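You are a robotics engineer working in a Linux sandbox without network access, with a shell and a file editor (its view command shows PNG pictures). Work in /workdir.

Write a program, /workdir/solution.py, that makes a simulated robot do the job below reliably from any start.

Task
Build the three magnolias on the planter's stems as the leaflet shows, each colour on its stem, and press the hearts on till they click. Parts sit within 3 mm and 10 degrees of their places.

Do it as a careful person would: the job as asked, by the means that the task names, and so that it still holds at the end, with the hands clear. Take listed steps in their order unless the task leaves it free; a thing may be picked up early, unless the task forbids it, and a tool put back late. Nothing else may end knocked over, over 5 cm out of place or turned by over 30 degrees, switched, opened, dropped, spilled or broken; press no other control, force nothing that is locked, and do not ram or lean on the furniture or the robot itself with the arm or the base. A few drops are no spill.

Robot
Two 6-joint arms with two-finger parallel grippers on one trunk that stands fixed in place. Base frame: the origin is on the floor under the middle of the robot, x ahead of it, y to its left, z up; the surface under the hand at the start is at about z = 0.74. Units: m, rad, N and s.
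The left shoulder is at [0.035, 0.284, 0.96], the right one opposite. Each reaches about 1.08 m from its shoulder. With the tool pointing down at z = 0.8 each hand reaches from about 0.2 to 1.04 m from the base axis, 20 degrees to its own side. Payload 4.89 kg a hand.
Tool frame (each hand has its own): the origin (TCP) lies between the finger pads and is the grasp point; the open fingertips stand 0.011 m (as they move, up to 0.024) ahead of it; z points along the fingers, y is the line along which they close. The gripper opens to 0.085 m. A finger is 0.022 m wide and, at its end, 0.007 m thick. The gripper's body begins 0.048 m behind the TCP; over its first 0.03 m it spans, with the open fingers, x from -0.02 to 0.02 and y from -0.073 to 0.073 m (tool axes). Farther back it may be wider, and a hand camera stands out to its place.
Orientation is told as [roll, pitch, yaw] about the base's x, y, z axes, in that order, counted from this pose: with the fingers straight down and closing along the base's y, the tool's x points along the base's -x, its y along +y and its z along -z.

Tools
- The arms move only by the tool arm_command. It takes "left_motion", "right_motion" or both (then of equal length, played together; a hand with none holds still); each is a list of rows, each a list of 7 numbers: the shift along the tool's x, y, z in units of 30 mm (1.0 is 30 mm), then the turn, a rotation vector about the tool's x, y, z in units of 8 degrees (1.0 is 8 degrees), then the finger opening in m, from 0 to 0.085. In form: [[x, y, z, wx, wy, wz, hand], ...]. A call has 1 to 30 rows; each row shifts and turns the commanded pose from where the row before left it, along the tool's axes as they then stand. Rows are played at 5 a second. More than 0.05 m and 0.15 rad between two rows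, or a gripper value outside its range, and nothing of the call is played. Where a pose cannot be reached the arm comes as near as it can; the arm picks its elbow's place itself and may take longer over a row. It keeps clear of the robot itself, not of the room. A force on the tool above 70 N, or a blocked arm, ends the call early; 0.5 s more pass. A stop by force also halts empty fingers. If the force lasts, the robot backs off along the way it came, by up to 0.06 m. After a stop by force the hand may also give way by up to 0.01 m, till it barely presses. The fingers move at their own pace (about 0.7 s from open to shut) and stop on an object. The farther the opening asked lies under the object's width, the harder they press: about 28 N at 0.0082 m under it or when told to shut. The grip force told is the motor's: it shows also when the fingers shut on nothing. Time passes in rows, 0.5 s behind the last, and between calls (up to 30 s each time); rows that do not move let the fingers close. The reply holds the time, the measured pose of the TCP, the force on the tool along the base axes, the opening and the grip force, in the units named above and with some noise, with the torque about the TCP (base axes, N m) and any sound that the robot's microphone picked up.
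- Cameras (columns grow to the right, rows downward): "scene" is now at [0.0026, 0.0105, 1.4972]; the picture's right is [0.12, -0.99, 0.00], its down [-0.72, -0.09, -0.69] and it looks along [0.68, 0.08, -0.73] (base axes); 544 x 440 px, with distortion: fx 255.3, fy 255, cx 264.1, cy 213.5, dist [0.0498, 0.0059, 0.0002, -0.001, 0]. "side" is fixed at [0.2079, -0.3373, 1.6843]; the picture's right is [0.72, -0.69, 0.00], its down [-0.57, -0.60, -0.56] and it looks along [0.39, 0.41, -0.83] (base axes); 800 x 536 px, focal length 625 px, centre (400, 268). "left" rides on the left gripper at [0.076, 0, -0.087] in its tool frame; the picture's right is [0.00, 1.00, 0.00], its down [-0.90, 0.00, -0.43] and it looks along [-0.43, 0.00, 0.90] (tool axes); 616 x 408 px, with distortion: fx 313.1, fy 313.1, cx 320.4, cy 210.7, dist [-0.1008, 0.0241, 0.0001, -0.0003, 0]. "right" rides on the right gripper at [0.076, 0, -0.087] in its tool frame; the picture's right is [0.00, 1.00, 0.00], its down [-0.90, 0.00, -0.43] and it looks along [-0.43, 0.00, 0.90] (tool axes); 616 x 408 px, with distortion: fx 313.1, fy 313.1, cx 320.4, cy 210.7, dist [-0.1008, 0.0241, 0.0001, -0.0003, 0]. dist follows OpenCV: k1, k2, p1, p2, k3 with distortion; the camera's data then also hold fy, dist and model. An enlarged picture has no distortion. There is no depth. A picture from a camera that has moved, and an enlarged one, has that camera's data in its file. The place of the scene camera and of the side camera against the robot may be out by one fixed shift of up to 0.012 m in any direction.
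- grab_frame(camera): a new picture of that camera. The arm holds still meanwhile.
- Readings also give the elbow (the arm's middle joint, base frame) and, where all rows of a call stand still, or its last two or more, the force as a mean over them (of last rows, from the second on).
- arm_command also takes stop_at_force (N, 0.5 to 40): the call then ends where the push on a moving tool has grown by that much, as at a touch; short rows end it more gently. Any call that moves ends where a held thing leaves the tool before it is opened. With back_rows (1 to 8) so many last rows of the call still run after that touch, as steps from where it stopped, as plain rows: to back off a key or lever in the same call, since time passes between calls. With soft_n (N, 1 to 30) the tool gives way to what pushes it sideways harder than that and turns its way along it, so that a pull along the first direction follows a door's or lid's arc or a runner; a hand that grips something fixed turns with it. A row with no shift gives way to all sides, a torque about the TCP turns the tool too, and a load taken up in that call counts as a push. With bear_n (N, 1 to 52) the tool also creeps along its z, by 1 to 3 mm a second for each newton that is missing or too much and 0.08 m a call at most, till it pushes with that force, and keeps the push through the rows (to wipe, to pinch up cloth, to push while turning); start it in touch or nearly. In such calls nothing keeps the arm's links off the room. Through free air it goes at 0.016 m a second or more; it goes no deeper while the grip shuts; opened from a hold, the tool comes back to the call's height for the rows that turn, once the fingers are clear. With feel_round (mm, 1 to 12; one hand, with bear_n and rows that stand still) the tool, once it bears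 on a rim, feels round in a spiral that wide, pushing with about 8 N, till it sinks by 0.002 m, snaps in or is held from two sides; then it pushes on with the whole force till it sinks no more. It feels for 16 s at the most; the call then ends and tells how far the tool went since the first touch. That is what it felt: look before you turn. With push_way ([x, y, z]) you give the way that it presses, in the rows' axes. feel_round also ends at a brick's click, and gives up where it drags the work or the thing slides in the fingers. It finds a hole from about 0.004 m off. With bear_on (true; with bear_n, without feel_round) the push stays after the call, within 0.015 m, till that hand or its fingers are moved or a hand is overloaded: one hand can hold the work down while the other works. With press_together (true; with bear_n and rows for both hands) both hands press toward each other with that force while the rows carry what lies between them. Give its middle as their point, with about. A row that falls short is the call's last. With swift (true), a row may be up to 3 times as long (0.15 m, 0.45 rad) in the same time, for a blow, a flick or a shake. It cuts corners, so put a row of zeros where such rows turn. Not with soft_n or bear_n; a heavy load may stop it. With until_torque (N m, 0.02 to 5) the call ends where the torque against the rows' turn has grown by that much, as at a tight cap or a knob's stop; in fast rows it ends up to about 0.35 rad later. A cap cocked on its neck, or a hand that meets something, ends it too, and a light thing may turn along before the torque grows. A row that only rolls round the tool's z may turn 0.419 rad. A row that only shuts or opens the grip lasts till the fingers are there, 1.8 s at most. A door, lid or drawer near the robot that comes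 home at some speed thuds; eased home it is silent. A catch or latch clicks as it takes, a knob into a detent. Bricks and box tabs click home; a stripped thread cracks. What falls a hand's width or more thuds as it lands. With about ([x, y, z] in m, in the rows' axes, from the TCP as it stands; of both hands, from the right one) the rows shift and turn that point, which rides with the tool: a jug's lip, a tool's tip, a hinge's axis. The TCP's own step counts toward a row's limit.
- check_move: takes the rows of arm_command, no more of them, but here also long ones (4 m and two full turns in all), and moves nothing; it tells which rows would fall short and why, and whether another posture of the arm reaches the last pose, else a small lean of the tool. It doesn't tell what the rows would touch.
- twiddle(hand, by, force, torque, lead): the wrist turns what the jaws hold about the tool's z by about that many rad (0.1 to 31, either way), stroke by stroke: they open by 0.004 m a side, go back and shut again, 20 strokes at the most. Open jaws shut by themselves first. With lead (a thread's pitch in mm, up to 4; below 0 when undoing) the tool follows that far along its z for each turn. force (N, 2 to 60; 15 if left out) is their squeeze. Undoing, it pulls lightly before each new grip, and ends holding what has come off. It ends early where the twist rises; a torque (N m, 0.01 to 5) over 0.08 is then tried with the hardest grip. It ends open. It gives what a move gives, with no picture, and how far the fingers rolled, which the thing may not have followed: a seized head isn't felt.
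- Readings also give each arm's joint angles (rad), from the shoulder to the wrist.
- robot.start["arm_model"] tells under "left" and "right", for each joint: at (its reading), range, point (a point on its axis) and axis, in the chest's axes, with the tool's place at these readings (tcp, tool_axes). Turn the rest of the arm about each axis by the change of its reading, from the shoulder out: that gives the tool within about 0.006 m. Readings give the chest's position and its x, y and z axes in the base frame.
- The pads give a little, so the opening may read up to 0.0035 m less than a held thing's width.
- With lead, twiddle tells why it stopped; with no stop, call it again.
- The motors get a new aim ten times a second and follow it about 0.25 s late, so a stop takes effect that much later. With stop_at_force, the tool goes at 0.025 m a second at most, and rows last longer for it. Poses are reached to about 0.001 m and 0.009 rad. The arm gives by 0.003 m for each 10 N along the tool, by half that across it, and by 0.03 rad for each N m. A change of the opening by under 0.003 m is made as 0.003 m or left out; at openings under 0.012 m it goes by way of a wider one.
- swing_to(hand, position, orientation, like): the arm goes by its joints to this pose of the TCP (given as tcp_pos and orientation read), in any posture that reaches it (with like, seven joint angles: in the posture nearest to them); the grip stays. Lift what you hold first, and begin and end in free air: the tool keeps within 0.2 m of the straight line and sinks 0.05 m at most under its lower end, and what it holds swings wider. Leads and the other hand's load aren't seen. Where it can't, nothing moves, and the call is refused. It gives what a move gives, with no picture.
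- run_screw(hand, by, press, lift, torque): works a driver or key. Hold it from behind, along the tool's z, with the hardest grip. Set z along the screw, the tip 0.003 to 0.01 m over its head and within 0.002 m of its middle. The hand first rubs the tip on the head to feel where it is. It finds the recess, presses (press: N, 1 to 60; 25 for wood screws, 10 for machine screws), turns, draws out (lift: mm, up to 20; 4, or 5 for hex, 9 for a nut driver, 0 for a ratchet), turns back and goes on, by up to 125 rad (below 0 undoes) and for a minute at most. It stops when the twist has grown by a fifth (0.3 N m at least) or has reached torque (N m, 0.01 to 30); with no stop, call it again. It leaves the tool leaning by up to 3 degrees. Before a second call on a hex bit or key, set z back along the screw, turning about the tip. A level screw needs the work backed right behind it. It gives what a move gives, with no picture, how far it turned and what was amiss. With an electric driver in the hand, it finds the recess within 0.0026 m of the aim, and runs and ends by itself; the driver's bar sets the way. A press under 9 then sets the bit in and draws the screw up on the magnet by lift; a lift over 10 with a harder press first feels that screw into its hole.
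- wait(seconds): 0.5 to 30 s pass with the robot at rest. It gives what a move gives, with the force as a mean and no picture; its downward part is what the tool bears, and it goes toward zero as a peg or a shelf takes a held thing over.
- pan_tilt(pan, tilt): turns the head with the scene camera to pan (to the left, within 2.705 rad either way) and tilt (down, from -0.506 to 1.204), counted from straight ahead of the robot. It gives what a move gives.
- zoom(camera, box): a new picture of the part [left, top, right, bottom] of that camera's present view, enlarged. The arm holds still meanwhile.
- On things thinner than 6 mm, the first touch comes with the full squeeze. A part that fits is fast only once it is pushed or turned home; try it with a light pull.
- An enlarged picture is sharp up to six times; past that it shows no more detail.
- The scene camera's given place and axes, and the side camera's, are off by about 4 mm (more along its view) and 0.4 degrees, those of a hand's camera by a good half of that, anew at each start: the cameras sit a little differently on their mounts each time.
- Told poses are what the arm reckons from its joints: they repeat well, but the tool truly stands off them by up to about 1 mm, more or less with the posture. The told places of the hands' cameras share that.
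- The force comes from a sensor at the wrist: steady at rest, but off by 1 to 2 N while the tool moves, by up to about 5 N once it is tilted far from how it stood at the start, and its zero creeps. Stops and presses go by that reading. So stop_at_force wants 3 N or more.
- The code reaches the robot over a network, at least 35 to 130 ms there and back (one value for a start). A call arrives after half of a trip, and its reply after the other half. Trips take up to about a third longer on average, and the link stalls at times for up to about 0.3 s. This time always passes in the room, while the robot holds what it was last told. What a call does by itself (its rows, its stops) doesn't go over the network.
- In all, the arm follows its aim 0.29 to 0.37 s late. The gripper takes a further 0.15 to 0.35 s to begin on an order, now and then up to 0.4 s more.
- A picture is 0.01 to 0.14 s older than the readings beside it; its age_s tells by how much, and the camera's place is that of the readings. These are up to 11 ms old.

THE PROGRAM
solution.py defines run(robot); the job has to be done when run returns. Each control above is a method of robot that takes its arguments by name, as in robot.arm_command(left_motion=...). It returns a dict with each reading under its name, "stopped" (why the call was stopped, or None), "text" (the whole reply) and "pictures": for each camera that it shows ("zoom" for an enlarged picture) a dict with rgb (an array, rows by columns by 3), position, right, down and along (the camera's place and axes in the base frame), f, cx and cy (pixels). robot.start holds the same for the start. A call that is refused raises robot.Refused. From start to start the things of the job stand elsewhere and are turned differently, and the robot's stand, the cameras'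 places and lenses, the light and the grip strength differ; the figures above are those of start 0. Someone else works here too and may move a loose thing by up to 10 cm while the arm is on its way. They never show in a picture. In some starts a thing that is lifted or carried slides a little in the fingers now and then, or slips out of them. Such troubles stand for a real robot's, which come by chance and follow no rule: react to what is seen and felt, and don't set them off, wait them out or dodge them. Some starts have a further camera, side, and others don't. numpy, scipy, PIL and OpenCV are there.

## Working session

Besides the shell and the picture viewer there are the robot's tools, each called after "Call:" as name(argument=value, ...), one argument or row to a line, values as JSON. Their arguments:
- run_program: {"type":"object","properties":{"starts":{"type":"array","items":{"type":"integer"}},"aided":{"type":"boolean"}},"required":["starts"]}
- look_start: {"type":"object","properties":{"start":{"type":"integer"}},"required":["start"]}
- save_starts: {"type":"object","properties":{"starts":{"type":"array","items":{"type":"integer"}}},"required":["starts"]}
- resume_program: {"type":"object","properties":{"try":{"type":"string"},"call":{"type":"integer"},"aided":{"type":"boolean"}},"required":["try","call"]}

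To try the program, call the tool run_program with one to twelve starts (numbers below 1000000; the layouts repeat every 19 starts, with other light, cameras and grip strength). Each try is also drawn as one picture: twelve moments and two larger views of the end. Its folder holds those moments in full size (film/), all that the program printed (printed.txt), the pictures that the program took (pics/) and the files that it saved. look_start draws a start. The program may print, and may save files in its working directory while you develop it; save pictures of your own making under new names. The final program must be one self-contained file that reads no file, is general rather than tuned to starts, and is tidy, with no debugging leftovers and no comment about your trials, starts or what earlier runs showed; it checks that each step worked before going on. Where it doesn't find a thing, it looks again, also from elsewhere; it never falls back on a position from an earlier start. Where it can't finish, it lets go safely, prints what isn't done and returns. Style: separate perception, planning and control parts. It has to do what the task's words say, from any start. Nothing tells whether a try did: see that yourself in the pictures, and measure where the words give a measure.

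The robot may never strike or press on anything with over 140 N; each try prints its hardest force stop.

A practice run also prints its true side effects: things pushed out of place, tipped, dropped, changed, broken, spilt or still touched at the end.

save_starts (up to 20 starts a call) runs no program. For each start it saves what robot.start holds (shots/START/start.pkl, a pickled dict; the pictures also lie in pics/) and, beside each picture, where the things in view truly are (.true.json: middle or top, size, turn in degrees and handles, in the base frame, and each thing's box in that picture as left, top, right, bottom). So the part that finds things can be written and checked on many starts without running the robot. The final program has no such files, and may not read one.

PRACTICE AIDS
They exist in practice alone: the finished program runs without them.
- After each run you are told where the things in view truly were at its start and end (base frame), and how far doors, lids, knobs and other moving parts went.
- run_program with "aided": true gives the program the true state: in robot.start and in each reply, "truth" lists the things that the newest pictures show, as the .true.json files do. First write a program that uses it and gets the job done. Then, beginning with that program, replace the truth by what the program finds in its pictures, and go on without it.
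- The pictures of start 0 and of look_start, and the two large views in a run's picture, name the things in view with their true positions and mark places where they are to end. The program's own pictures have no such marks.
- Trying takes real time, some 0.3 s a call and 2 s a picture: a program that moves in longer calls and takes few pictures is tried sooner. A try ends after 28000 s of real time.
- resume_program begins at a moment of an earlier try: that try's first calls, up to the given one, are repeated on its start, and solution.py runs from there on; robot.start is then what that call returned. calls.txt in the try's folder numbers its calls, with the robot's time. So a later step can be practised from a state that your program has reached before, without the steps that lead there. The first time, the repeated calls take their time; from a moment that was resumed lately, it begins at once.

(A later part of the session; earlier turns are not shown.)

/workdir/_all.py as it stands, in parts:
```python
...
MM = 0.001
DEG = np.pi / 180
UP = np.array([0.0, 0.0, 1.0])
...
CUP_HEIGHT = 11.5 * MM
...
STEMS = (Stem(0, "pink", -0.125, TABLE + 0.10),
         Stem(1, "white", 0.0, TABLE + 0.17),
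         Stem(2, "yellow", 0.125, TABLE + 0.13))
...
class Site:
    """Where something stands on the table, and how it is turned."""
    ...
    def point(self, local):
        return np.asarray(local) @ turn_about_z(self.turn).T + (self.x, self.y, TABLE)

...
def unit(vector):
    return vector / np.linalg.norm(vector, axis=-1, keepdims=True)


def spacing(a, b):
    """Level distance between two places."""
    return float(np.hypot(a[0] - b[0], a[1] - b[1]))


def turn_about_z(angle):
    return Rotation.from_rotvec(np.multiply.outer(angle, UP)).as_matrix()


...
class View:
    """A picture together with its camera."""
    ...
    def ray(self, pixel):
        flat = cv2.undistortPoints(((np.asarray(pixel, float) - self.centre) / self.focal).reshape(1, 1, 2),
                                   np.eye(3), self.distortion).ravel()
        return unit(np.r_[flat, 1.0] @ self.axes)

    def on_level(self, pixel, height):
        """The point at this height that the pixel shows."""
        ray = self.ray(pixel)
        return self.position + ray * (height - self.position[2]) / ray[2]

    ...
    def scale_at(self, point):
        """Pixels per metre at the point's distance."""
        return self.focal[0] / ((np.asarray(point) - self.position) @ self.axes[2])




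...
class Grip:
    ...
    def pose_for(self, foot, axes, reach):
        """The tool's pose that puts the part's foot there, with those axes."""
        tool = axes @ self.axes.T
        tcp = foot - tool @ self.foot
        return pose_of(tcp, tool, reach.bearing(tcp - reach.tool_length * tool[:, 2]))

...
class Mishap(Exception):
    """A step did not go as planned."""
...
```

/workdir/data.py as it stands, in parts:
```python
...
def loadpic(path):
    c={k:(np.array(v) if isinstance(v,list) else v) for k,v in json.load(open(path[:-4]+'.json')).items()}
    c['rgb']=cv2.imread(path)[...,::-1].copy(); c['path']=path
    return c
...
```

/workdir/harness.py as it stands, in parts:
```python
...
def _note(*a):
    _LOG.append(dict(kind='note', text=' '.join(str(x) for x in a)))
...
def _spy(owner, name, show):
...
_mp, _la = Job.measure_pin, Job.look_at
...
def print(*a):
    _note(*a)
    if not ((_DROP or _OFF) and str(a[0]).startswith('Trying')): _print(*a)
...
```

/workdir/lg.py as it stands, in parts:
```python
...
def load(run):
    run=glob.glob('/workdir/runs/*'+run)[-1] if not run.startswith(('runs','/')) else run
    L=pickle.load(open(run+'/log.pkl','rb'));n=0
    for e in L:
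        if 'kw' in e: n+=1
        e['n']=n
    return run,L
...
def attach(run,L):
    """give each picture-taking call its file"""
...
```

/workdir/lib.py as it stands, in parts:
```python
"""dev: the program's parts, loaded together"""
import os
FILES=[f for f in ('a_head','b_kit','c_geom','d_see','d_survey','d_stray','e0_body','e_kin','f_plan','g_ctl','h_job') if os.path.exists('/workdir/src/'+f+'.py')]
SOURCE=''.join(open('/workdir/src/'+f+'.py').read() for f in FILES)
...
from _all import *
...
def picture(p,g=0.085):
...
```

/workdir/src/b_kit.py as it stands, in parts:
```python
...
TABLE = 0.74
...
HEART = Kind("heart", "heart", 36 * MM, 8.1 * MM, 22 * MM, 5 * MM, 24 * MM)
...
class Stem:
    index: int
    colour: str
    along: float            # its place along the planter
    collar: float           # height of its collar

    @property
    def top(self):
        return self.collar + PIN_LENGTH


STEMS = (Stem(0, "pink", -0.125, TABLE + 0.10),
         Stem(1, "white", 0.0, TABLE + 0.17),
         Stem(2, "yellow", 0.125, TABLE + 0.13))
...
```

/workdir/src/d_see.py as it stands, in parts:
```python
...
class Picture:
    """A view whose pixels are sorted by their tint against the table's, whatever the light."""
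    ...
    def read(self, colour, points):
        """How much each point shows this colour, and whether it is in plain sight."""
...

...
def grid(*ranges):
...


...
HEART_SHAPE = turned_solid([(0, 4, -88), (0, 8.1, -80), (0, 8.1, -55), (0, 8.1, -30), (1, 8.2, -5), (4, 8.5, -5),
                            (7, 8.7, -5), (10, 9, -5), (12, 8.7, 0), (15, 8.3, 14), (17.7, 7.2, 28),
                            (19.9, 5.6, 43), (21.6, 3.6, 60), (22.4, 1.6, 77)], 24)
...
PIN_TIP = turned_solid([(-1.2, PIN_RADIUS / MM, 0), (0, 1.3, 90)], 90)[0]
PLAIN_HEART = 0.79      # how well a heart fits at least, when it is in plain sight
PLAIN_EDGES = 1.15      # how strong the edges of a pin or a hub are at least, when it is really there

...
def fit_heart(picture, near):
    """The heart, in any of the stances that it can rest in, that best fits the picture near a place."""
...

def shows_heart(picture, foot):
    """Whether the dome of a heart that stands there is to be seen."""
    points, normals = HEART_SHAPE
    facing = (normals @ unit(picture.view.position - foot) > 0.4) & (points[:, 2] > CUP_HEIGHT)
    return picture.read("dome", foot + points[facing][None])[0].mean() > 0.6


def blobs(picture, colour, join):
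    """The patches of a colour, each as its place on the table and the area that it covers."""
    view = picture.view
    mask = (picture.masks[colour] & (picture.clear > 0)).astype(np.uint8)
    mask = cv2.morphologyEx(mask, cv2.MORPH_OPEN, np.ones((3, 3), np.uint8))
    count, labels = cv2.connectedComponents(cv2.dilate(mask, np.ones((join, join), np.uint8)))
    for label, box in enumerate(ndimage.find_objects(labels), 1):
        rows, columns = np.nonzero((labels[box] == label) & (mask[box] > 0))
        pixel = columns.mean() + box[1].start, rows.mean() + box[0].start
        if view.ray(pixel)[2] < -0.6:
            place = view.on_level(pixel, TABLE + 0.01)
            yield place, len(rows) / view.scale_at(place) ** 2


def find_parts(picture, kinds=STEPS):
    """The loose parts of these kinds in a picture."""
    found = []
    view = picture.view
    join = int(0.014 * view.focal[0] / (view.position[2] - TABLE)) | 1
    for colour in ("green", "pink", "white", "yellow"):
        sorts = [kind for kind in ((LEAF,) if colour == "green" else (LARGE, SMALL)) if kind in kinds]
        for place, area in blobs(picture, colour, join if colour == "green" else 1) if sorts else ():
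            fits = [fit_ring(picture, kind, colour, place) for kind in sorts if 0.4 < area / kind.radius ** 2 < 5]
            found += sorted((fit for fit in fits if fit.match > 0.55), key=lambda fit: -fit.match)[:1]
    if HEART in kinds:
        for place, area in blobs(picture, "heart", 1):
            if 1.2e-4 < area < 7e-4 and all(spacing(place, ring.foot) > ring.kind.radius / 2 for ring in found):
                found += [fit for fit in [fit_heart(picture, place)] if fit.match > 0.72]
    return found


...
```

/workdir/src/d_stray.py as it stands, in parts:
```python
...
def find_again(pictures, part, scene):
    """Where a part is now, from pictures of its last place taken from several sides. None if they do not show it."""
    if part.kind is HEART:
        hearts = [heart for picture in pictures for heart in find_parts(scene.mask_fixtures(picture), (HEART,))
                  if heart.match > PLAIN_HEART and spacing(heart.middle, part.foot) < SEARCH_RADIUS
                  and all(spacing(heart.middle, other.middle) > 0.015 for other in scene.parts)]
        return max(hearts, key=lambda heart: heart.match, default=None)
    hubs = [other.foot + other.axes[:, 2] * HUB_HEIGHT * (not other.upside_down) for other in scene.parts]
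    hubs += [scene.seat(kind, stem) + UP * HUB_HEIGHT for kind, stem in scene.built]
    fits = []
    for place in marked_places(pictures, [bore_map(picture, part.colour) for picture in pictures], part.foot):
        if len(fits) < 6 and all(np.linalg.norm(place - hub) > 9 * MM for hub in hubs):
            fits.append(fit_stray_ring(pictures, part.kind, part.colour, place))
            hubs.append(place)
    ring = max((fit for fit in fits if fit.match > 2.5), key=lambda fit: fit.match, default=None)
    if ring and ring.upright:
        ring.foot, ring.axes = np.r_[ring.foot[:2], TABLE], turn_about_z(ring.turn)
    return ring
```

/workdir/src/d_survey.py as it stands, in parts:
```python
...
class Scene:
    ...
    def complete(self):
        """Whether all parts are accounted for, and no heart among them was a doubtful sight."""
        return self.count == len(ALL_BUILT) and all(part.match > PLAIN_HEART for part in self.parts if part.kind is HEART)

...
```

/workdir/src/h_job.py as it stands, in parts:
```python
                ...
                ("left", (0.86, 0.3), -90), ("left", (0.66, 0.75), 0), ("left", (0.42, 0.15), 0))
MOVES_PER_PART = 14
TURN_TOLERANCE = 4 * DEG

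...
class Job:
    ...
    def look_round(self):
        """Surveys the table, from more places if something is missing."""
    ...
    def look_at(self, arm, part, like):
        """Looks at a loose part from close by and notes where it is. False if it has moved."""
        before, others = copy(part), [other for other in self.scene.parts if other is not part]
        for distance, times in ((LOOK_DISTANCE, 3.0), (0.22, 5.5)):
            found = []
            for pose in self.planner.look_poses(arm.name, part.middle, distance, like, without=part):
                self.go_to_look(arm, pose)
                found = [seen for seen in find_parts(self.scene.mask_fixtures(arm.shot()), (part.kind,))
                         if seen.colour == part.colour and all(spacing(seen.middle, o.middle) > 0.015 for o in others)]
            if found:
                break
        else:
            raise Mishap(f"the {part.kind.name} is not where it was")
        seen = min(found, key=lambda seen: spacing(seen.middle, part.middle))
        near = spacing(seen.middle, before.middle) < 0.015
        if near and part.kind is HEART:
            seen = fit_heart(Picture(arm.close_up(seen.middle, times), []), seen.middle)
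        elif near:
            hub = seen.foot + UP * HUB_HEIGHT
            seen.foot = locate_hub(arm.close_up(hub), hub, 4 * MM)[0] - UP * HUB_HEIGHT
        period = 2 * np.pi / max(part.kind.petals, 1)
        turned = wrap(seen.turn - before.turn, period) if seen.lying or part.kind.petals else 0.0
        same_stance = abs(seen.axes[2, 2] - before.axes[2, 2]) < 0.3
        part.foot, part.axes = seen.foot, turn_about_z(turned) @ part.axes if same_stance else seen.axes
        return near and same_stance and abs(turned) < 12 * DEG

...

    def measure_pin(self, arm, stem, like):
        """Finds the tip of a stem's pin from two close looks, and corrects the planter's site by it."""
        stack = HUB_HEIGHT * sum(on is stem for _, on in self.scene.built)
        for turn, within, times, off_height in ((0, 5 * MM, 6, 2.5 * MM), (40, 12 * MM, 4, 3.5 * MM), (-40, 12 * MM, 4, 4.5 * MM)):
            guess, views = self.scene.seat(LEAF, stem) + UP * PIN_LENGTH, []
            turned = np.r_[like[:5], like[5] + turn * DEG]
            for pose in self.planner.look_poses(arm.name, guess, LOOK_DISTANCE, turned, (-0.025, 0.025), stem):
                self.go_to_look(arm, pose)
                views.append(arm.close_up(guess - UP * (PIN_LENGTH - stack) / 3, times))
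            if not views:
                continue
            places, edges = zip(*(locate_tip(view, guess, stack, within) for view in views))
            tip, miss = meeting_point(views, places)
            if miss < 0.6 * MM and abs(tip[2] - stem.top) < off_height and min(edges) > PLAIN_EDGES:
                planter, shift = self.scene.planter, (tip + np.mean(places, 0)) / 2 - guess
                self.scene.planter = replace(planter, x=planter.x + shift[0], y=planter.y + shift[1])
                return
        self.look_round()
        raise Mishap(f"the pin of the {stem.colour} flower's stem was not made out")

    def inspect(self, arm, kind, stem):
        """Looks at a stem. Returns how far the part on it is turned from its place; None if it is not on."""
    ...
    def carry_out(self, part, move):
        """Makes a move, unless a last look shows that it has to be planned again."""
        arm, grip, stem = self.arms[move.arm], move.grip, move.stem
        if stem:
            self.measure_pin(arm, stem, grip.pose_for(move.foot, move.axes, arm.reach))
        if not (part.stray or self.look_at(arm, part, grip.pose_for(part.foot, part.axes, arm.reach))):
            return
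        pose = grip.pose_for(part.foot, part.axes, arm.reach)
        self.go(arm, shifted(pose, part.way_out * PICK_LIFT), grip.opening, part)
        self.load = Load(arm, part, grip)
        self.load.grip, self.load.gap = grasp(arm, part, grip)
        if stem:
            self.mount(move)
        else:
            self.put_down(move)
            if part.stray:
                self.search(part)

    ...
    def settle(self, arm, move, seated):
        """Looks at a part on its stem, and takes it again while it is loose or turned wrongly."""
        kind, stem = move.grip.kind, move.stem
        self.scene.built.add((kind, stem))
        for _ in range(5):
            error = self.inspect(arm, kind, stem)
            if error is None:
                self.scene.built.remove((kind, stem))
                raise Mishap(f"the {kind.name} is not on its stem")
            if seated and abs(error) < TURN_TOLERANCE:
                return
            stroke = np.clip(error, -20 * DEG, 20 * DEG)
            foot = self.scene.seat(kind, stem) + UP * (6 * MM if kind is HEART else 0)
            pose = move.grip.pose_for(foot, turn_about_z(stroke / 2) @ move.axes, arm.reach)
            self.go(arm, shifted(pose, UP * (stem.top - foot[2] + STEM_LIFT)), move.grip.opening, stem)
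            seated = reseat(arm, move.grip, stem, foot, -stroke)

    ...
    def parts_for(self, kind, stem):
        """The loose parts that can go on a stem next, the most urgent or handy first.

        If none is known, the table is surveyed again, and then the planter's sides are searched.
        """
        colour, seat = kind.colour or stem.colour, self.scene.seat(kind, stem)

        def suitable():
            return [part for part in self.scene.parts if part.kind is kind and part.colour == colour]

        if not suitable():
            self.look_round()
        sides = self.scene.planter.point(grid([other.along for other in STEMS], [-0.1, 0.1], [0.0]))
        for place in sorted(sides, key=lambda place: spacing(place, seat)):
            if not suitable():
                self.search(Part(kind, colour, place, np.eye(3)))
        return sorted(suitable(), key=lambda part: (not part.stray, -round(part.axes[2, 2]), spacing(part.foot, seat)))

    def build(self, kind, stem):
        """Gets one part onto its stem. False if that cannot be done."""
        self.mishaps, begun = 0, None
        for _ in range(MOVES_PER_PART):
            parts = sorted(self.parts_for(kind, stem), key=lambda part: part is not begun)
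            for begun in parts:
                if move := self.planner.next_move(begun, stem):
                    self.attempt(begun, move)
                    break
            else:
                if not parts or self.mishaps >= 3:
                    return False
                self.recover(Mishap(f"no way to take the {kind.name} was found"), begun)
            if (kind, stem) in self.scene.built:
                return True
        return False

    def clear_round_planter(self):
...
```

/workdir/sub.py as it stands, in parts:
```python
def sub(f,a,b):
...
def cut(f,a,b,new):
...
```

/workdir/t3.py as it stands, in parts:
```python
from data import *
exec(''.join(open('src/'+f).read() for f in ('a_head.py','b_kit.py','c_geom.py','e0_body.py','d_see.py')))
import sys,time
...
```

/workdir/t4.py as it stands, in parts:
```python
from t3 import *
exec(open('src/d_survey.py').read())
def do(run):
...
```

```bash
cd /workdir && cat harness.py && ls runs | tail -30 && cat st.py | head -50 && cat lt.py
```

```text
# ---------------- development harness (not part of the final program) ----------------
import pickle, sys, traceback, time
_LOG = []
_DROP, _SPAN, _SEED, _OFF, _TURN = 0.0, (0, 1), 0, 0.0, 0.0
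#OPTIONS
_real_run = run
def _note(*a):
    _LOG.append(dict(kind='note', text=' '.join(str(x) for x in a)))
class _Robot:
    def __init__(s, r):
        s._r = r; s.start = r.start; s.Refused = r.Refused
        _LOG.append(dict(kind='start', reply={k: v for k, v in r.start.items() if k != 'pictures'}))
        s._rng = np.random.default_rng(int(abs(r.start['left_tcp_pos'][0] * 1e4 + r.start['right_tcp_pos'][1] * 1e7)) + _SEED)
    def _call(s, name, kw, stack):
        if name == 'arm_command' and 'carry_to' in stack and 'move_alone' in stack and 'rest' not in stack and 'unload' not in stack and s._rng.random() < _DROP:
            key = [k for k in kw if k.endswith('motion')][0]; rows = [list(r) for r in kw[key]]
            k = int(len(rows) * s._rng.uniform(*_SPAN))
            rows = rows[:k + 3]
            for row in rows[k:]: row[6] = 0.04
            r = s._r.arm_command(**{key: rows})
            _LOG.append(dict(kind='arm_command', stack=['DROP'], kw={key: rows}, reply={k: v for k, v in r.items() if k != 'pictures'}))
            r = dict(s._r.arm_command(**{key: [[0] * 7] * 4})); r['stopped'] = 'the held thing left the tool (test)'
            _LOG.append(dict(kind='note', text='DROP %d/%d' % (k, len(kw[key])), truth=r.get('truth')))
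            return r
        return getattr(s._r, name)(**kw)
    def __getattr__(s, name):
        def call(**kw):
            f = sys._getframe(1); stack = []
            while f and f.f_code.co_name != 'run':
                stack.append(f.f_code.co_name); f = f.f_back
            r = s._call(name, kw, stack)
            _LOG.append(dict(kind=name, stack=stack[::-1], kw=kw, cpu=time.process_time(), reply={k: v for k, v in r.items() if k != 'pictures'}))
            return r
        return call
def _spy(owner, name, show):
    get = (lambda: owner[name]) if isinstance(owner, dict) else (lambda: getattr(owner, name))
    f = get()
    def g(*a, **k):
        r = f(*a, **k)
        try: _LOG.append(dict(kind='spy', name=name, data=show(r, *a, **k)))
        except Exception as e: _note('spy failed', name, repr(e))
        return r
    owner.__setitem__(name, g) if isinstance(owner, dict) else setattr(owner, name, g)
def _before(owner, name, show):
    f = getattr(owner, name)
    def g(*a, **k):
        _LOG.append(dict(kind='spy', name=name, data=show(*a, **k)))
        return f(*a, **k)
    setattr(owner, name, g)
_pd = lambda p: dict(kind=p.kind.name, colour=p.colour, foot=p.foot.copy(), axes=p.axes.copy(), match=p.match)
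_G = globals()
_spy(_G, 'locate_tip', lambda r, v, g, s, w: dict(place=r[0], edges=r[1], guess=g, stack=s))
_spy(_G, 'locate_hub', lambda r, v, g, w: dict(place=r[0], edges=r[1], guess=g))
_spy(_G, 'fit_heart', lambda r, p, n: dict(match=r.match, zoom=p.clear.all(), at=r.middle, tilt=np.degrees(np.arccos(np.clip(r.axes[2,2],-1,1)))))
_spy(_G, 'meeting_point', lambda r, *a: dict(tip=r[0], miss=r[1]))
_spy(_G, 'camera_error', lambda r, *a: dict(error=r[0], misfit=r[1]))
_spy(_G, 'grasp', lambda r, *a: dict(foot=r[0].foot, axes=r[0].axes))
_spy(Job, 'look_at', lambda r, s, arm, part, like: dict(ok=r, **_pd(part)))
_spy(Job, 'take_stock', lambda r, s, p: dict(planter=astuple(s.scene.planter), leaflet=s.scene.leaflet and astuple(s.scene.leaflet), parts=[_pd(q) for q in s.scene.parts]))
_before(Job, 'carry_out', lambda s, part, m: dict(arm=m.arm, stem=m.stem and m.stem.index, to=m.foot, pick=m.grip.pose_for(part.foot, part.axes, s.arms[m.arm].reach), put=m.grip.pose_for(m.foot, m.axes, s.arms[m.arm].reach), **_pd(part)))
_before(Job, 'recover', lambda s, m, p: dict(text=str(m)))
_spy(_G, 'find_again', lambda r, p, part, sc: dict(near=part.foot.copy(), found=r and _pd(r)))
_mp, _la = Job.measure_pin, Job.look_at
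def _measure_pin(s, arm, stem, like):
    _mp(s, arm, stem, like); rng = arm.robot._rng
    if _OFF and rng.random() < _OFF:
        d = heading(rng.uniform(0, 7)) * rng.uniform(0.002, 0.0042); p = s.scene.planter
        s.scene.planter = replace(p, x=p.x + d[0], y=p.y + d[1]); _note('OFF', d.round(4))
def _look_at(s, arm, part, like):
    ok = _la(s, arm, part, like); rng = arm.robot._rng
    if _TURN and ok and part.kind.petals and rng.random() < _TURN:
        t = rng.choice([-1, 1]) * rng.uniform(6, 25); part.axes = turn_about_z(t * DEG) @ part.axes; _note('TURN', round(t))
    return ok
if _OFF or _TURN: Job.measure_pin, Job.look_at = _measure_pin, _look_at
_print = print
def print(*a):
    _note(*a)
    if not ((_DROP or _OFF) and str(a[0]).startswith('Trying')): _print(*a)
def run(robot):
    try:
        _real_run(_Robot(robot))
    except Exception:
        print(traceback.format_exc()[-900:])
    finally:
        pickle.dump(_LOG, open('log.pkl', 'wb'))
014_start54
014_start55
014_start56
014_start58
014_start59
015_start60
015_start61
015_start62
015_start63
015_start64
015_start65
015_start66
016_start67
016_start68
016_start69
016_start70
016_start71
016_start72
017_start71
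017_start72
017_start73
017_start74
017_start75
017_start76
017_start77
017_start78
018_start79
018_start80
018_start81
018_start82
"""dev: story of a run's mishaps: st.py RUN"""
from lib import *
from lg import load
for name in [a for a in sys.argv[1:] if a[0]!='-']:
  run,L=load(name);T=None;print('==',run[-7:]);trouble=0;last=None;nd=0
  for e in L:
    if e.get('reply',{}).get('truth'): T=e['reply']['truth'][:13]
    d=e.get('data');n=e['n']
    if e.get('name')=='carry_out':
        co=d;idx=1+int(np.argmin([np.linalg.norm(np.subtract(t['centre'],d['foot'])) for t in T[1:]]))
        if trouble>0 and '-m' in sys.argv: print(n,' move',d['arm'],d['kind'][:5],idx,'stem',d['stem'],'lean %.0f>%.0f'%(np.hypot(*d['pick'][3:5])/DEG,np.hypot(*d['put'][3:5])/DEG))
        trouble-=1
    if e.get('name')=='recover':
        trouble=2
        if '(test)' not in d['text']: print(n,'RECOVER',d['text'][-60:])
    if e['kind']=='note' and e['text'].startswith('DROP'): nd+=1
    if e.get('name')=='find_again':
        t=T[idx];site=Site(*T[0]['centre'][:2],np.radians(T[0]['yaw']));f=d['found'];trouble=2
        s='none' if not f else 'm%.2f d%.0f t%.0f'%(f['match'],1e3*np.linalg.norm(f['foot']+f['axes'][:,2]*0.01-t['centre']),np.degrees(np.arccos(np.clip(f['axes'][2,2],-1,1))))
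        if (t['tilt']>3 and idx<10) or t['centre'][2]>0.757 or not f or '-a' in sys.argv:
          if last!=(idx,t['centre'],not f): print(n,' search',idx,t['name'][:5],'true',site.local(t['centre']).round(3),'t',t['tilt'],'off %.2f'%spacing(d['near'],t['centre']),'|',s)
        last=(idx,t['centre'],not f)
  print('drops',nd)
"""dev: log with the truth of the held part: lt.py RUN first last"""
from lib import *
from lg import load
run,L=load(sys.argv[1]);a,b=int(sys.argv[2]),int(sys.argv[3]);T=None
for e in L:
    if e.get('reply',{}).get('truth'): T=e['reply']['truth'][:13]
    if e.get('name')=='carry_out':
        d=e['data'];idx=1+int(np.argmin([np.linalg.norm(np.subtract(t['centre'],d['foot'])) for t in T[1:]]))
        if a<=e['n']<=b: print('   move',d['arm'],d['kind'],idx,'stem',d['stem'],d['to'].round(4),'lean %.0f'%(np.hypot(*d['pick'][3:5])/DEG))
    if not a<=e['n']<=b: continue
    if e['kind']=='note': print('   !',e['text'])
    if e['kind']=='arm_command':
        r=e['reply'];arm='left' if 'left_motion' in e['kw'] else 'right';t=T[idx]
        print(e['n'],'.'.join(e['stack'][-4:-1])[-30:],r[arm+'_tcp_pos'],r[arm+'_ft_force'],r[arm+'_finger_gap'],'|',t['centre'],t['yaw'],t['tilt'],'|',T[0]['centre'][:2],str(r['stopped'] or '')[-60:-25],' '.join(l for l in r['text'].split('\n') if l.startswith('heard')))
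```

```bash
cd /workdir && python st.py 018_start80 2>&1 | cut -c1-220 | head -50
```

```text
== start80
269 RECOVER the small petal ring is not on its stem
277  search 6 small true [ 0.002 -0.002  0.208] t 0 off 0.00 | none
342  search 6 small true [ 0.002 -0.002  0.208] t 0 off 0.10 | m2.79 d5 t2
439 RECOVER ng left the tool; the commanded pose is now the measured one
457 RECOVER ng left the tool; the commanded pose is now the measured one
467  search 11 flowe true [ 0.08  -0.153  0.008] t 90 off 0.08 | none
471 RECOVER the heart is not where it was
512 RECOVER the heart is not where it was
520  search 12 flowe true [ 0.095 -0.164  0.008] t 90 off 0.01 | none
552 RECOVER the heart is not where it was
614 RECOVER the heart is not where it was
622  search 2 large true [-0.125 -0.001  0.123] t 0 off 0.57 | none
654 RECOVER the heart is not where it was
662  search 12 flowe true [ 0.095 -0.164  0.008] t 90 off 0.01 | none
694 RECOVER the heart is not where it was
702  search 11 flowe true [ 0.08  -0.153  0.008] t 90 off 0.01 | none
735 RECOVER the heart is not where it was
744  search 12 flowe true [ 0.095 -0.164  0.008] t 90 off 0.01 | none
777 RECOVER the heart is not where it was
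818 RECOVER the heart is not where it was
858 RECOVER the heart is not where it was
899 RECOVER the heart is not where it was
914 RECOVER the fingers met something over the heart
925  search 12 flowe true [ 0.095 -0.164  0.008] t 90 off 0.01 | none
957 RECOVER the heart is not where it was
997 RECOVER the heart is not where it was
1037 RECOVER the heart is not where it was
1077 RECOVER the heart is not where it was
1089 RECOVER the heart is not where it was
1097  search 2 large true [-0.125 -0.001  0.123] t 0 off 0.57 | none
1131 RECOVER the heart is not where it was
1139  search 12 flowe true [ 0.095 -0.164  0.008] t 90 off 0.01 | none
1171 RECOVER the heart is not where it was
1211 RECOVER the heart is not where it was
1251 RECOVER the heart is not where it was
1291 RECOVER the heart is not where it was
1331 RECOVER the heart is not where it was
1371 RECOVER the heart is not where it was
1383 RECOVER the heart is not where it was
1391  search 2 large true [-0.125 -0.001  0.123] t 0 off 0.57 | none
1423 RECOVER the heart is not where it was
1465 RECOVER the heart is not where it was
1473  search 12 flowe true [ 0.095 -0.164  0.008] t 90 off 0.01 | none
1505 RECOVER the heart is not where it was
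1545 RECOVER the heart is not where it was
1585 RECOVER the heart is not where it was
1625 RECOVER the heart is not where it was
1665 RECOVER the heart is not where it was
1705 RECOVER the heart is not where it was
```

```bash
cd /workdir && python lt.py 018_start80 425 470 2>&1 | cut -c1-200; python lg.py 018_start80 455 472 -s 2>&1 | cut -c1-200 | head -50
```

```text
425 go.move_alone.travel [0.5525, 0.1872, 0.8123] [0.6, 0.0, 0.6] 0.016 | [0.551, 0.192, 0.793] -175.0 90 | [0.754, 0.207]  
426 lower_part.lower.advance [0.5527, 0.1874, 0.7676] [0.3, -0.1, 1.0] 0.016 | [0.551, 0.192, 0.748] -175.0 90 | [0.754, 0.207] ose now lies on the row's line, as  
427 set_down.let_go.rise [0.5527, 0.1874, 0.7676] [0.0, -0.1, 0.6] 0.016 | [0.551, 0.192, 0.748] -175.0 90 | [0.754, 0.207]  
428 set_down.let_go.set_fingers [0.5527, 0.1874, 0.7676] [0.5, 0.3, 0.4] 0.0239 | [0.549, 0.191, 0.748] -154.0 90 | [0.754, 0.207]  
429 set_down.let_go.rise [0.5525, 0.1871, 0.8129] [0.1, 0.1, 0.2] 0.0239 | [0.549, 0.191, 0.748] -154.0 90 | [0.754, 0.207]  
   move left heart 11 stem None [0.55 0.18 0.74] lean 38
430 rest.move_alone.travel [0.453, -0.5702, 1.0993] [-0.4, 0.6, -0.3] 0.0239 | [0.549, 0.191, 0.748] -154.0 90 | [0.754, 0.207]  
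431 rest.move_alone.travel [0.4499, -0.5707, 1.1002] [-0.1, 0.5, 0.0] 0.0239 | [0.549, 0.191, 0.748] -154.0 90 | [0.754, 0.207]  
432 go.move_alone.travel [0.549, 0.1904, 0.8178] [0.9, 0.7, -0.8] 0.0853 | [0.549, 0.191, 0.748] -154.0 90 | [0.754, 0.207]  
435 go.move_alone.travel [0.5447, 0.2014, 0.8122] [1.9, -0.4, 0.9] 0.0244 | [0.549, 0.191, 0.748] -154.0 90 | [0.754, 0.207]  
436 g.grasp.advance [0.5448, 0.2013, 0.7672] [1.6, -0.6, 1.2] 0.0244 | [0.549, 0.191, 0.748] -154.0 90 | [0.754, 0.207]  
437 g.grasp.set_fingers [0.5449, 0.2014, 0.7671] [1.7, -0.5, 0.9] 0.0155 | [0.549, 0.191, 0.748] -158.0 91 | [0.754, 0.207]  
438 g.grasp.rise [0.5445, 0.2013, 0.8122] [1.5, -0.4, 0.1] 0.0155 | [0.549, 0.191, 0.793] -158.0 91 | [0.754, 0.207]  
439 go.move_alone.travel [0.5492, 0.2001, 0.8155] [2.9, 0.0, 1.7] 0.0 | [0.601, 0.173, 0.748] 173.0 90 | [0.754, 0.207] ng left the tool; the commanded pos 
   ! Trying again: the left arm was stopped: stopped in row 22 (left hand): the held thing left the tool; the commanded pose is now the measured one.
440 recover.unload.set_fingers [0.5495, 0.2003, 0.8153] [3.2, 0.2, 1.4] 0.0239 | [0.601, 0.173, 0.748] 173.0 90 | [0.754, 0.207]  
441 recover.unload.rise [0.5494, 0.2148, 0.8287] [2.5, 0.1, 1.3] 0.0239 | [0.601, 0.173, 0.748] 173.0 90 | [0.754, 0.207]  
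442 go.move_alone.travel [0.549, 0.2003, 0.9996] [0.8, 0.6, -1.0] 0.0853 | [0.601, 0.173, 0.748] 173.0 90 | [0.754, 0.207]  
444 go.move_alone.travel [0.5491, 0.2002, 0.9995] [0.9, 0.4, -0.8] 0.0853 | [0.601, 0.173, 0.748] 173.0 90 | [0.754, 0.207]  
446 go.move_alone.travel [0.5492, 0.2001, 0.9995] [0.7, 1.2, -1.0] 0.0853 | [0.601, 0.173, 0.748] 173.0 90 | [0.754, 0.207]  
448 go.move_alone.travel [0.5492, 0.2001, 0.9995] [0.6, 0.9, -1.4] 0.0853 | [0.601, 0.173, 0.748] 173.0 90 | [0.754, 0.207]  
   move left heart 11 stem None [0.56 0.19 0.74] lean 45
450 go.move_alone.travel [0.6024, 0.1741, 0.8181] [0.6, 0.7, -0.8] 0.0853 | [0.601, 0.173, 0.748] 173.0 90 | [0.754, 0.207]  
453 go.move_alone.travel [0.6013, 0.1601, 0.8116] [-1.3, 1.8, -1.3] 0.0237 | [0.601, 0.173, 0.748] 173.0 90 | [0.754, 0.207]  
454 g.grasp.advance [0.6008, 0.1602, 0.7665] [-1.2, 1.0, -1.6] 0.0237 | [0.601, 0.173, 0.748] 173.0 90 | [0.754, 0.207]  
455 g.grasp.set_fingers [0.6007, 0.1602, 0.7665] [-1.6, 0.9, -1.3] 0.0155 | [0.602, 0.173, 0.749] 173.0 90 | [0.754, 0.207]  
456 g.grasp.rise [0.6005, 0.1606, 0.8121] [-1.3, 1.4, -2.2] 0.0155 | [0.602, 0.173, 0.794] 173.0 90 | [0.754, 0.207]  
457 go.move_alone.travel [0.5712, 0.1886, 0.8109] [0.2, -0.1, -0.5] 0.0 | [0.605, 0.119, 0.748] 73.0 90 | [0.754, 0.207] ng left the tool; the commanded pos 
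   ! Trying again: the left arm was stopped: stopped in row 10 (left hand): the held thing left the tool; the commanded pose is now the measured one.
458 recover.unload.set_fingers [0.5713, 0.1886, 0.8109] [0.3, 0.2, -1.0] 0.0239 | [0.605, 0.119, 0.748] 73.0 90 | [0.754, 0.207]  
459 recover.unload.rise [0.5666, 0.1912, 0.8299] [0.2, 0.2, -1.3] 0.0239 | [0.605, 0.119, 0.748] 73.0 90 | [0.754, 0.207]  
460 go.move_alone.travel [0.5705, 0.1893, 1.0001] [-0.2, 0.9, -0.8] 0.0848 | [0.605, 0.119, 0.748] 73.0 90 | [0.754, 0.207]  
462 go.move_alone.travel [0.571, 0.1884, 1.0004] [-0.2, 0.7, -1.2] 0.0853 | [0.605, 0.119, 0.748] 73.0 90 | [0.754, 0.207]  
464 go.move_alone.travel [0.571, 0.1884, 1.0003] [0.5, 0.5, -0.9] 0.0853 | [0.605, 0.119, 0.748] 73.0 90 | [0.754, 0.207]  
466 go.move_alone.travel [0.571, 0.1884, 1.0004] [0.9, 0.4, -1.2] 0.0853 | [0.605, 0.119, 0.748] 73.0 90 | [0.754, 0.207]  
   move left heart 12 stem None [0.5686 0.1191 0.7481] lean 0
468 go.move_alone.travel [0.5927, 0.1038, 0.8178] [0.7, 1.0, -1.0] 0.0848 | [0.595, 0.104, 0.748] -72.0 90 | [0.754, 0.207]  
470 go.move_alone.travel [0.5922, 0.1038, 0.9674] [0.9, 0.3, -0.9] 0.0848 | [0.595, 0.104, 0.748] -72.0 90 | [0.754, 0.207]  
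     *grasp foot=[0.0034 0.     0.0294] axes=z[-0.71 -0.   -0.71]x-180
     *recover text=the left arm was stopped: stopped in row 10 (left hand): the held thing left the tool; the commanded pose is now the measured one
     *fit_heart match=0.6313 zoom=False at=[0.6018 0.1163 0.7481] tilt=90
     *fit_heart match=0.9108 zoom=False at=[0.6098 0.0492 0.7481] tilt=90
     *fit_heart match=0.6688 zoom=False at=[0.6009 0.1159 0.7481] tilt=90
     *fit_heart match=0.9144 zoom=False at=[0.6083 0.0491 0.7481] tilt=90
     *fit_heart match=0.8897 zoom=False at=[0.6083 0.0469 0.7481] tilt=90
     *fit_heart match=0.655 zoom=False at=[0.6003 0.1152 0.7481] tilt=90
     *fit_heart match=0.8872 zoom=False at=[0.6093 0.0459 0.7481] tilt=90
     *find_again near=[0.5712 0.1886 0.8109] found=None
     *carry_out arm=left stem=None to=[0.5686 0.1191 0.7481] pick=[ 0.5926  0.1035  0.7654 -0.      0.     -1.1759] put=[ 0.57    0.13    0.7654 -0.      0.     -0.1287] kind=heart colour=heart foot=[
     *fit_heart match=0.6688 zoom=False at=[0.6015 0.1159 0.7481] tilt=90
     *fit_heart match=0.9559 zoom=False at=[0.61   0.0489 0.7481] tilt=90
     *fit_heart match=0.9278 zoom=False at=[0.6092 0.049  0.7481] tilt=90
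     *recover text=the heart is not where it was
```

```bash
cd /workdir && cat pm.py && python pm.py 2 1 018_start80 461 465 469 471; ls runs/018_start80/pics | sed -n 1,5p
```

```text
"""dev: montage of pictures by call number: pm.py RUN cols scale n n n (suffix p = painted masks)"""
from lib import *
from lg import load,attach
ims=[]
run=None
for a in sys.argv[3:]:
    if 'start' in a: run,L=load(a);P=attach(run,L);continue
    p=loadpic(P[int(a.rstrip('p'))]['file'])
    if a.endswith('p'):
        pic=picture(p) if 'zoom' not in p['path'] else Picture(View(p),[])
        im=paint(pic); im[pic.masks['dome']]=(0,120,0); im[pic.masks['cup']]=(0,140,255)
    else: im=p['rgb'][...,::-1]
    ims.append(cv2.putText(cv2.resize(np.ascontiguousarray(im),(616,408)),a,(5,20),0,0.7,(0,0,255),2))
montage(ims,int(sys.argv[1]),'v/a.png',float(sys.argv[2]))
000_left.json
000_left.png
000_right.json
000_right.png
000_scene.json
```

View /workdir/v/a.png

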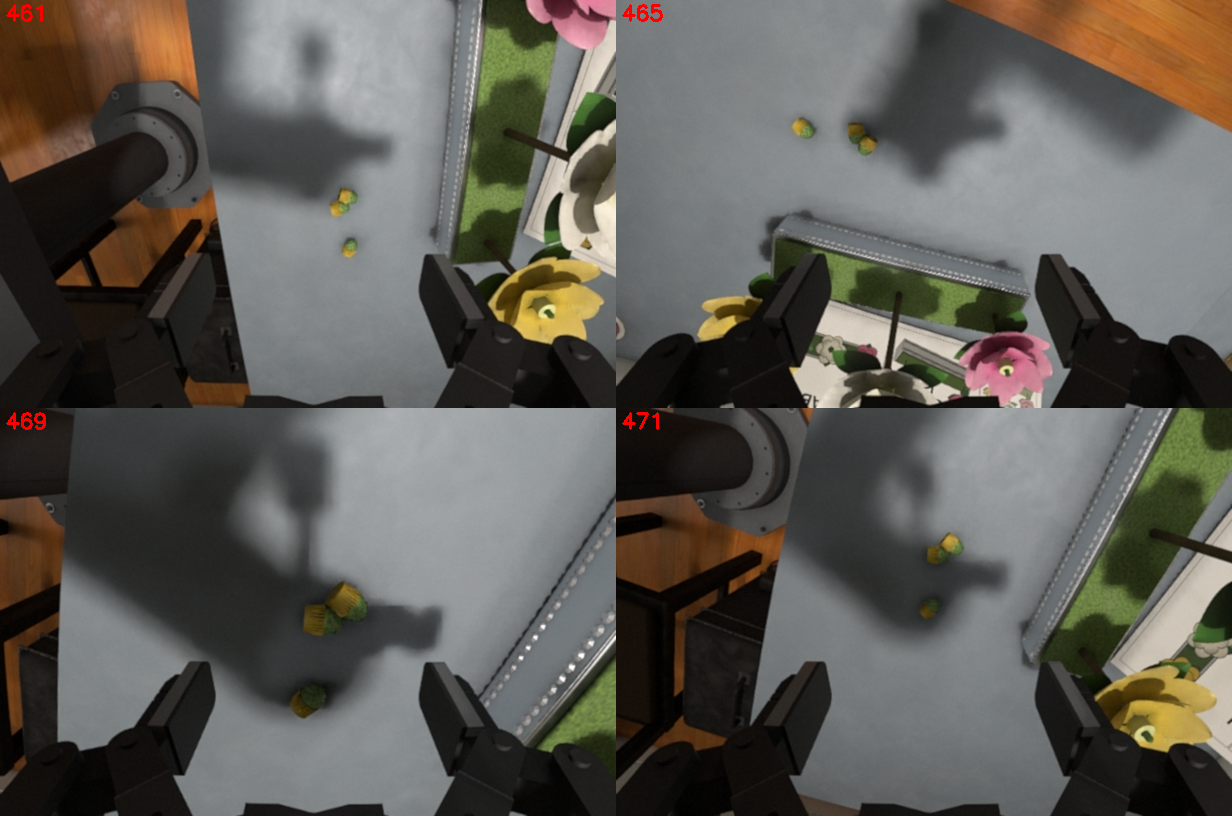

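```bash
cd /workdir && cp -r src src_v4 && python - <<'EOF'
from sub import *
# touching hearts
cut('d_see.py','def blobs(','def find_parts(','''def blobs(picture, colour, join):
    """The patches of a colour, each as its place on the table, its area and the direction of its length."""
    view = picture.view
    mask = (picture.masks[colour] & (picture.clear > 0)).astype(np.uint8)
    mask = cv2.morphologyEx(mask, cv2.MORPH_OPEN, np.ones((3, 3), np.uint8))
    _, labels = cv2.connectedComponents(cv2.dilate(mask, np.ones((join, join), np.uint8)))
    for label, box in enumerate(ndimage.find_objects(labels), 1):
        pixels = (np.argwhere((labels[box] == label) & (mask[box] > 0)) + (box[0].start, box[1].start))[:, ::-1]
        middle, length = pixels.mean(0), np.linalg.eigh(np.cov(pixels.T))[1][:, 1]
        if view.ray(middle)[2] < -0.6:
            place, beside = (view.on_level(pixel, TABLE + 0.01) for pixel in (middle, middle + length))
            yield place, len(pixels) / view.scale_at(place) ** 2, unit(beside - place)


def hearts_in(picture, place, area, length):
    """The heart in a patch, or the two that touch each other there."""
    ways = [[fit_heart(picture, place)]] if area < 7e-4 else []
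    if area > 4e-4 and all(heart.doubtful for hearts in ways for heart in hearts):
        ways.append([fit_heart(picture, place + side * 9.5 * MM * length) for side in (-1, 1)])
    return max((hearts for hearts in ways if all(heart.match > 0.72 for heart in hearts)), key=len, default=[])


''')
sub('d_see.py','for place, area in blobs(picture, colour, join','for place, area, _ in blobs(picture, colour, join')
sub('d_see.py','''        for place, area in blobs(picture, "heart", 1):
            if 1.2e-4 < area < 7e-4 and all(spacing(place, ring.foot) > ring.kind.radius / 2 for ring in found):
                found += [fit for fit in [fit_heart(picture, place)] if fit.match > 0.72]
''','''        for place, area, length in blobs(picture, "heart", 1):
            if 1.2e-4 < area < 10e-4 and all(spacing(place, ring.foot) > ring.kind.radius / 2 for ring in found):
                found += hearts_in(picture, place, area, length)
''')
sub('d_see.py','PLAIN_HEART = 0.79      # how well a heart fits at least, when it is in plain sight\n','')
sub('b_kit.py','''    @property
    def upright(self):''','''    @property
    def doubtful(self):
        """Whether it is a heart that fitted less well than one in plain sight does."""
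        return self.kind is HEART and self.match < 0.79

    @property
    def upright(self):''')
sub('d_survey.py','all(part.match > PLAIN_HEART for part in self.parts if part.kind is HEART)','not any(part.doubtful for part in self.parts)')
sub('d_stray.py','if heart.match > PLAIN_HEART and spacing','if not heart.doubtful and spacing')
EOF
grep -n PLAIN_HEART src/*.py; cat lg.py | head -40; cat > t24.py <<'EOF'
from lib import *
from lg import load,attach
run,L=load('018_start80');P=attach(run,L)
for n in (461,463,465,467,469,471,474,476,478,480,482,484,510,512):
    if n not in P: continue
    p=loadpic(P[n]['file'])
    if 'zoom' in p['path']: continue
    pic=picture(p);t=time.time()
    print(n,[(round(a*1e4,1),pl[:2].round(3)) for pl,a,l in blobs(pic,'heart',1) if spacing(pl,(0.6,0.11))<0.03],[(h.middle.round(4)[:2].tolist(),round(h.match,2),round(h.turn/DEG),round(h.axes[2,2],1)) for h in find_parts(pic,(HEART,)) if spacing(h.middle,(0.6,0.11))<0.03],round(time.time()-t,1))
EOF
python t24.py
```

```text
"""dev: print a run's log.  lg.py run [first last] [-v]"""
import pickle,sys,numpy as np,glob
np.set_printoptions(precision=4,suppress=True,linewidth=200)
def load(run):
    run=glob.glob('/workdir/runs/*'+run)[-1] if not run.startswith(('runs','/')) else run
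    L=pickle.load(open(run+'/log.pkl','rb'));n=0
    for e in L:
        if 'kw' in e: n+=1
        e['n']=n
    return run,L
def fmt(v):
    if isinstance(v,np.ndarray): return str(np.round(v,4)) if v.ndim==1 else 'z'+str(np.round(v[:,2],2))+'x%.0f'%np.degrees(np.arctan2(v[1,0],v[0,0]))
    if isinstance(v,(float,np.floating)): return '%.4g'%v
    if isinstance(v,list): return 'list%d'%len(v)
    if isinstance(v,tuple): return str(np.round(v,4))
    return str(v)
def line(e):
    if e['kind']=='spy': return '     *'+e['name']+' '+' '.join(k+'='+fmt(v) for k,v in e['data'].items())
    if e['kind']=='note': return '     !'+e['text']
    if 'kw' not in e: return ''
    r=e['reply'];s='%d t=%.0f %s'%(e['n'],r.get('clock',0),'.'.join(e['stack'][-3:]))
    if e['kind']=='arm_command':
        a='left' if 'left_motion' in e['kw'] else 'right'
        s+=' %s%d %s F%s g%.4f'%(a[0],len(e['kw'][a+'_motion']),r[a+'_tcp_pos'],r[a+'_ft_force'],r[a+'_finger_gap'])
        if r['stopped']: s+=' STOP:'+str(r['stopped'])[:70]
    s+=' '.join(' <'+l+'>' for l in r['text'].split('\n') if l.startswith('heard'))
    return s
if __name__=='__main__':
    run,L=load(sys.argv[1]);a,b=(int(sys.argv[2]),int(sys.argv[3])) if len(sys.argv)>3 else (0,10**9)
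    for e in L:
        if a<=e['n']<=b and ('-s' not in sys.argv or e['kind']=='spy'): print(line(e))
def attach(run,L):
    """give each picture-taking call its file"""
    fs=sorted(f for f in glob.glob(run+'/pics/*.png') if '/000_' not in f)
    es=[e for e in L if e['kind'] in('zoom','grab_frame')]
    fs.sort(key=lambda f:int(f.split('/')[-1].split('_')[0]))
    assert len(fs)==len(es),(len(fs),len(es))
    for e,f in zip(es,fs): e['file']=f
    return {e['n']:e for e in es}
461 [(np.float64(6.7), array([0.598, 0.115]))] [([0.603, 0.1206], 0.83, -17, np.float64(0.0)), ([0.594, 0.106], 0.76, 9, np.float64(0.0))] 1.0
463 [(np.float64(6.6), array([0.596, 0.113]))] [([0.6022, 0.1192], 0.8, -17, np.float64(0.0)), ([0.5933, 0.1046], 0.78, 14, np.float64(0.0))] 1.7
465 [(np.float64(6.7), array([0.597, 0.11 ]))] [([0.5943, 0.1029], 0.79, 15, np.float64(0.0)), ([0.6032, 0.1167], 0.83, -15, np.float64(0.0))] 1.7
467 [(np.float64(6.8), array([0.6  , 0.109]))] [([0.5966, 0.1023], 0.83, 16, np.float64(0.0)), ([0.6056, 0.117], 0.85, -15, np.float64(0.0))] 2.2
469 [(np.float64(6.5), array([0.597, 0.113]))] [([0.6031, 0.1185], 0.85, -17, np.float64(0.0)), ([0.5941, 0.1044], 0.82, 14, np.float64(0.0))] 1.5
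471 [(np.float64(6.9), array([0.597, 0.112]))] [([0.6032, 0.1186], 0.87, -17, np.float64(0.0)), ([0.5938, 0.1037], 0.82, 11, np.float64(0.0))] 1.0
482 [(np.float64(6.5), array([0.595, 0.105]))] [([0.6007, 0.113], 0.81, -22, np.float64(0.0)), ([0.593, 0.0991], 0.76, 10, np.float64(0.0))] 1.8
510 [(np.float64(7.0), array([0.597, 0.11 ]))] [([0.6037, 0.1168], 0.85, -18, np.float64(0.0)), ([0.5943, 0.1028], 0.81, 14, np.float64(0.0))] 0.7
512 [(np.float64(7.0), array([0.597, 0.11 ]))] [([0.6031, 0.117], 0.84, -17, np.float64(0.0)), ([0.5941, 0.1024], 0.84, 13, np.float64(0.0))] 1.4
```

```bash
cd /workdir && python - <<'EOF'
from sub import *
cut('d_see.py','def shows_heart(','def blobs(','''def shows_heart(picture, foot):
    """Whether the dome of a heart that stands about there is to be seen."""
    points, normals = HEART_SHAPE
    facing = (normals @ unit(picture.view.position - foot) > 0.4) & (points[:, 2] > CUP_HEIGHT)
    shifts = grid([-3, 0, 3], [-3, 0, 3], [0]) * MM
    return picture.read("dome", foot + shifts[:, None] + points[facing])[0].mean(1).max() > 0.7


''')
cut('h_job.py','    def measure_pin(','        stack =','''    def measure_pin(self, arm, stem, like):
        """Finds the tip of a stem's pin from two close looks, and corrects the planter's site by it.

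        False if the pin is not made out.
        """
''')
sub('h_job.py','''y=planter.y + shift[1])
                return
        self.look_round()
        raise Mishap(f"the pin of the {stem.colour} flower's stem was not made out")
''','''y=planter.y + shift[1])
                return True
        return False
''')
sub('h_job.py','''        if stem:
            self.measure_pin(arm, stem, grip.pose_for(move.foot, move.axes, arm.reach))
''','''        if stem and not self.measure_pin(arm, stem, grip.pose_for(move.foot, move.axes, arm.reach)):
            self.look_round()
            raise Mishap(f"the pin of the {stem.colour} flower's stem was not made out")
''')
sub('h_job.py','''            error = self.inspect(arm, kind, stem)
            if error is None:
''','''            error = self.inspect(arm, kind, stem)
            if error is None and kind is not HEART and self.measure_pin(arm, stem, arm.aim):
                error = self.inspect(arm, kind, stem)
            if error is None:
''')
sub('h_job.py','''            return [part for part in self.scene.parts if part.kind is kind and part.colour == colour]
''','''            return [part for part in self.scene.parts
                    if part.kind is kind and part.colour == colour and not (part.doubtful and self.mishaps > 1)]
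''')
sub('h_job.py','key=lambda part: (not part.stray, -round(part.axes[2, 2]), spacing(part.foot, seat)))','''
                      key=lambda part: (not part.stray, part.doubtful, -round(part.axes[2, 2]), spacing(part.foot, seat)))''')
sub('h_job.py','return sorted(suitable(), \n','return sorted(suitable(),\n')
sub('h_job.py','''            if (kind, stem) in self.scene.built:
                return True
        return False
''','''            if (kind, stem) in self.scene.built or self.mishaps >= MISHAPS_PER_PART:
                break
        return (kind, stem) in self.scene.built
''')
sub('h_job.py','MOVES_PER_PART = 14\n','MOVES_PER_PART, MISHAPS_PER_PART = 14, 7\n')
sub('h_job.py','''        part.foot, part.axes = seen.foot, turn_about_z(turned) @ part.axes if same_stance else seen.axes
''','''        part.foot, part.match = seen.foot, seen.match
        part.axes = turn_about_z(turned) @ part.axes if same_stance else seen.axes
''')
s=open('harness.py').read()
s=s.replace('''    _mp(s, arm, stem, like); rng = arm.robot._rng
    if _OFF and rng.random() < _OFF:''','''    ok = _mp(s, arm, stem, like); rng = arm.robot._rng
    if ok and _OFF and sys._getframe(1).f_code.co_name == 'carry_out' and rng.random() < _OFF:''').replace("_note('OFF', d.round(4))\n","_note('OFF', d.round(4))\n    return ok\n")
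s=s.replace("_spy(_G, 'grasp'","_spy(_G, 'shows_heart', lambda r, *a: dict(shown=r))\n_spy(_G, 'grasp'")
open('harness.py','w').write(s)
EOF
cat > t25.py <<'EOF'
"""shows_heart scores on logged inspect pictures, with the heart on, and on pictures of a flower without one"""
from lib import *
from lg import load,attach
import glob
def score(picture,foot):
    points, normals = HEART_SHAPE
    facing = (normals @ unit(picture.view.position - foot) > 0.4) & (points[:, 2] > CUP_HEIGHT)
    shifts = grid([-3, 0, 3], [-3, 0, 3], [0]) * MM
    r=picture.read("dome", foot + shifts[:, None] + points[facing])[0].mean(1)
    return r[4],r.max()
on,off=[],[]
for r in sorted(glob.glob('runs/01[2-8]_*')):
    try: run,L=load(r);P=attach(run,L)
    except Exception as e: continue
    T=None;co=None
    for e in L:
        if e.get('reply',{}).get('truth'): T=e['reply']['truth'][:13]
        if e.get('name')=='carry_out': co=e['data']
        if 'file' in e and T and co and co['stem'] is not None and co['kind']=='heart':
            site=Site(*T[0]['centre'][:2],np.radians(T[0]['yaw']));st=STEMS[co['stem']]
            foot=site.point((st.along,0,st.collar+HEART.seat-TABLE))
            has=any(np.linalg.norm(np.subtract(t['centre'],foot+UP*0.011))<0.008 for t in T[10:])
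            if 'inspect' in e['stack']:
                (on if has else off).append((r[-11:],e['n'],*score(picture(loadpic(e['file'])),foot)))
            elif 'measure_pin' in e['stack'] and not has:
                off.append((r[-11:],e['n'],*score(Picture(View(loadpic(e['file'])),[]),foot)))
print(len(on),len(off))
print(sorted(on,key=lambda x:x[3])[:6]);print(sorted(off,key=lambda x:-x[3])[:8])
EOF
time python t25.py
```

```text
71 251
[('017_start74', 829, np.float32(0.4924904), np.float32(0.7760356)), ('014_start58', 642, np.float32(0.635485), np.float32(0.81110746)), ('017_start71', 430, np.float32(0.7860246), np.float32(0.8151042)), ('014_start54', 468, np.float32(0.804772), np.float32(0.832445)), ('016_start69', 412, np.float32(0.8430674), np.float32(0.8430674)), ('013_start45', 295, np.float32(0.75439), np.float32(0.84349996))]
[('012_start39', 356, np.float32(0.4487351), np.float32(0.8870797)), ('012_start39', 372, np.float32(0.42505345), np.float32(0.88564223)), ('012_start39', 364, np.float32(0.43120667), np.float32(0.8638011)), ('012_start39', 358, np.float32(0.5541611), np.float32(0.8548855)), ('017_start73', 499, np.float32(0.40314344), np.float32(0.8522805)), ('012_start39', 366, np.float32(0.5449376), np.float32(0.84943676)), ('017_start73', 522, np.float32(0.39417064), np.float32(0.84746194)), ('013_start46', 304, np.float32(0.5104377), np.float32(0.84018636))]
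real	0m18.667s
user	0m14.986s
sys	0m2.983s
```

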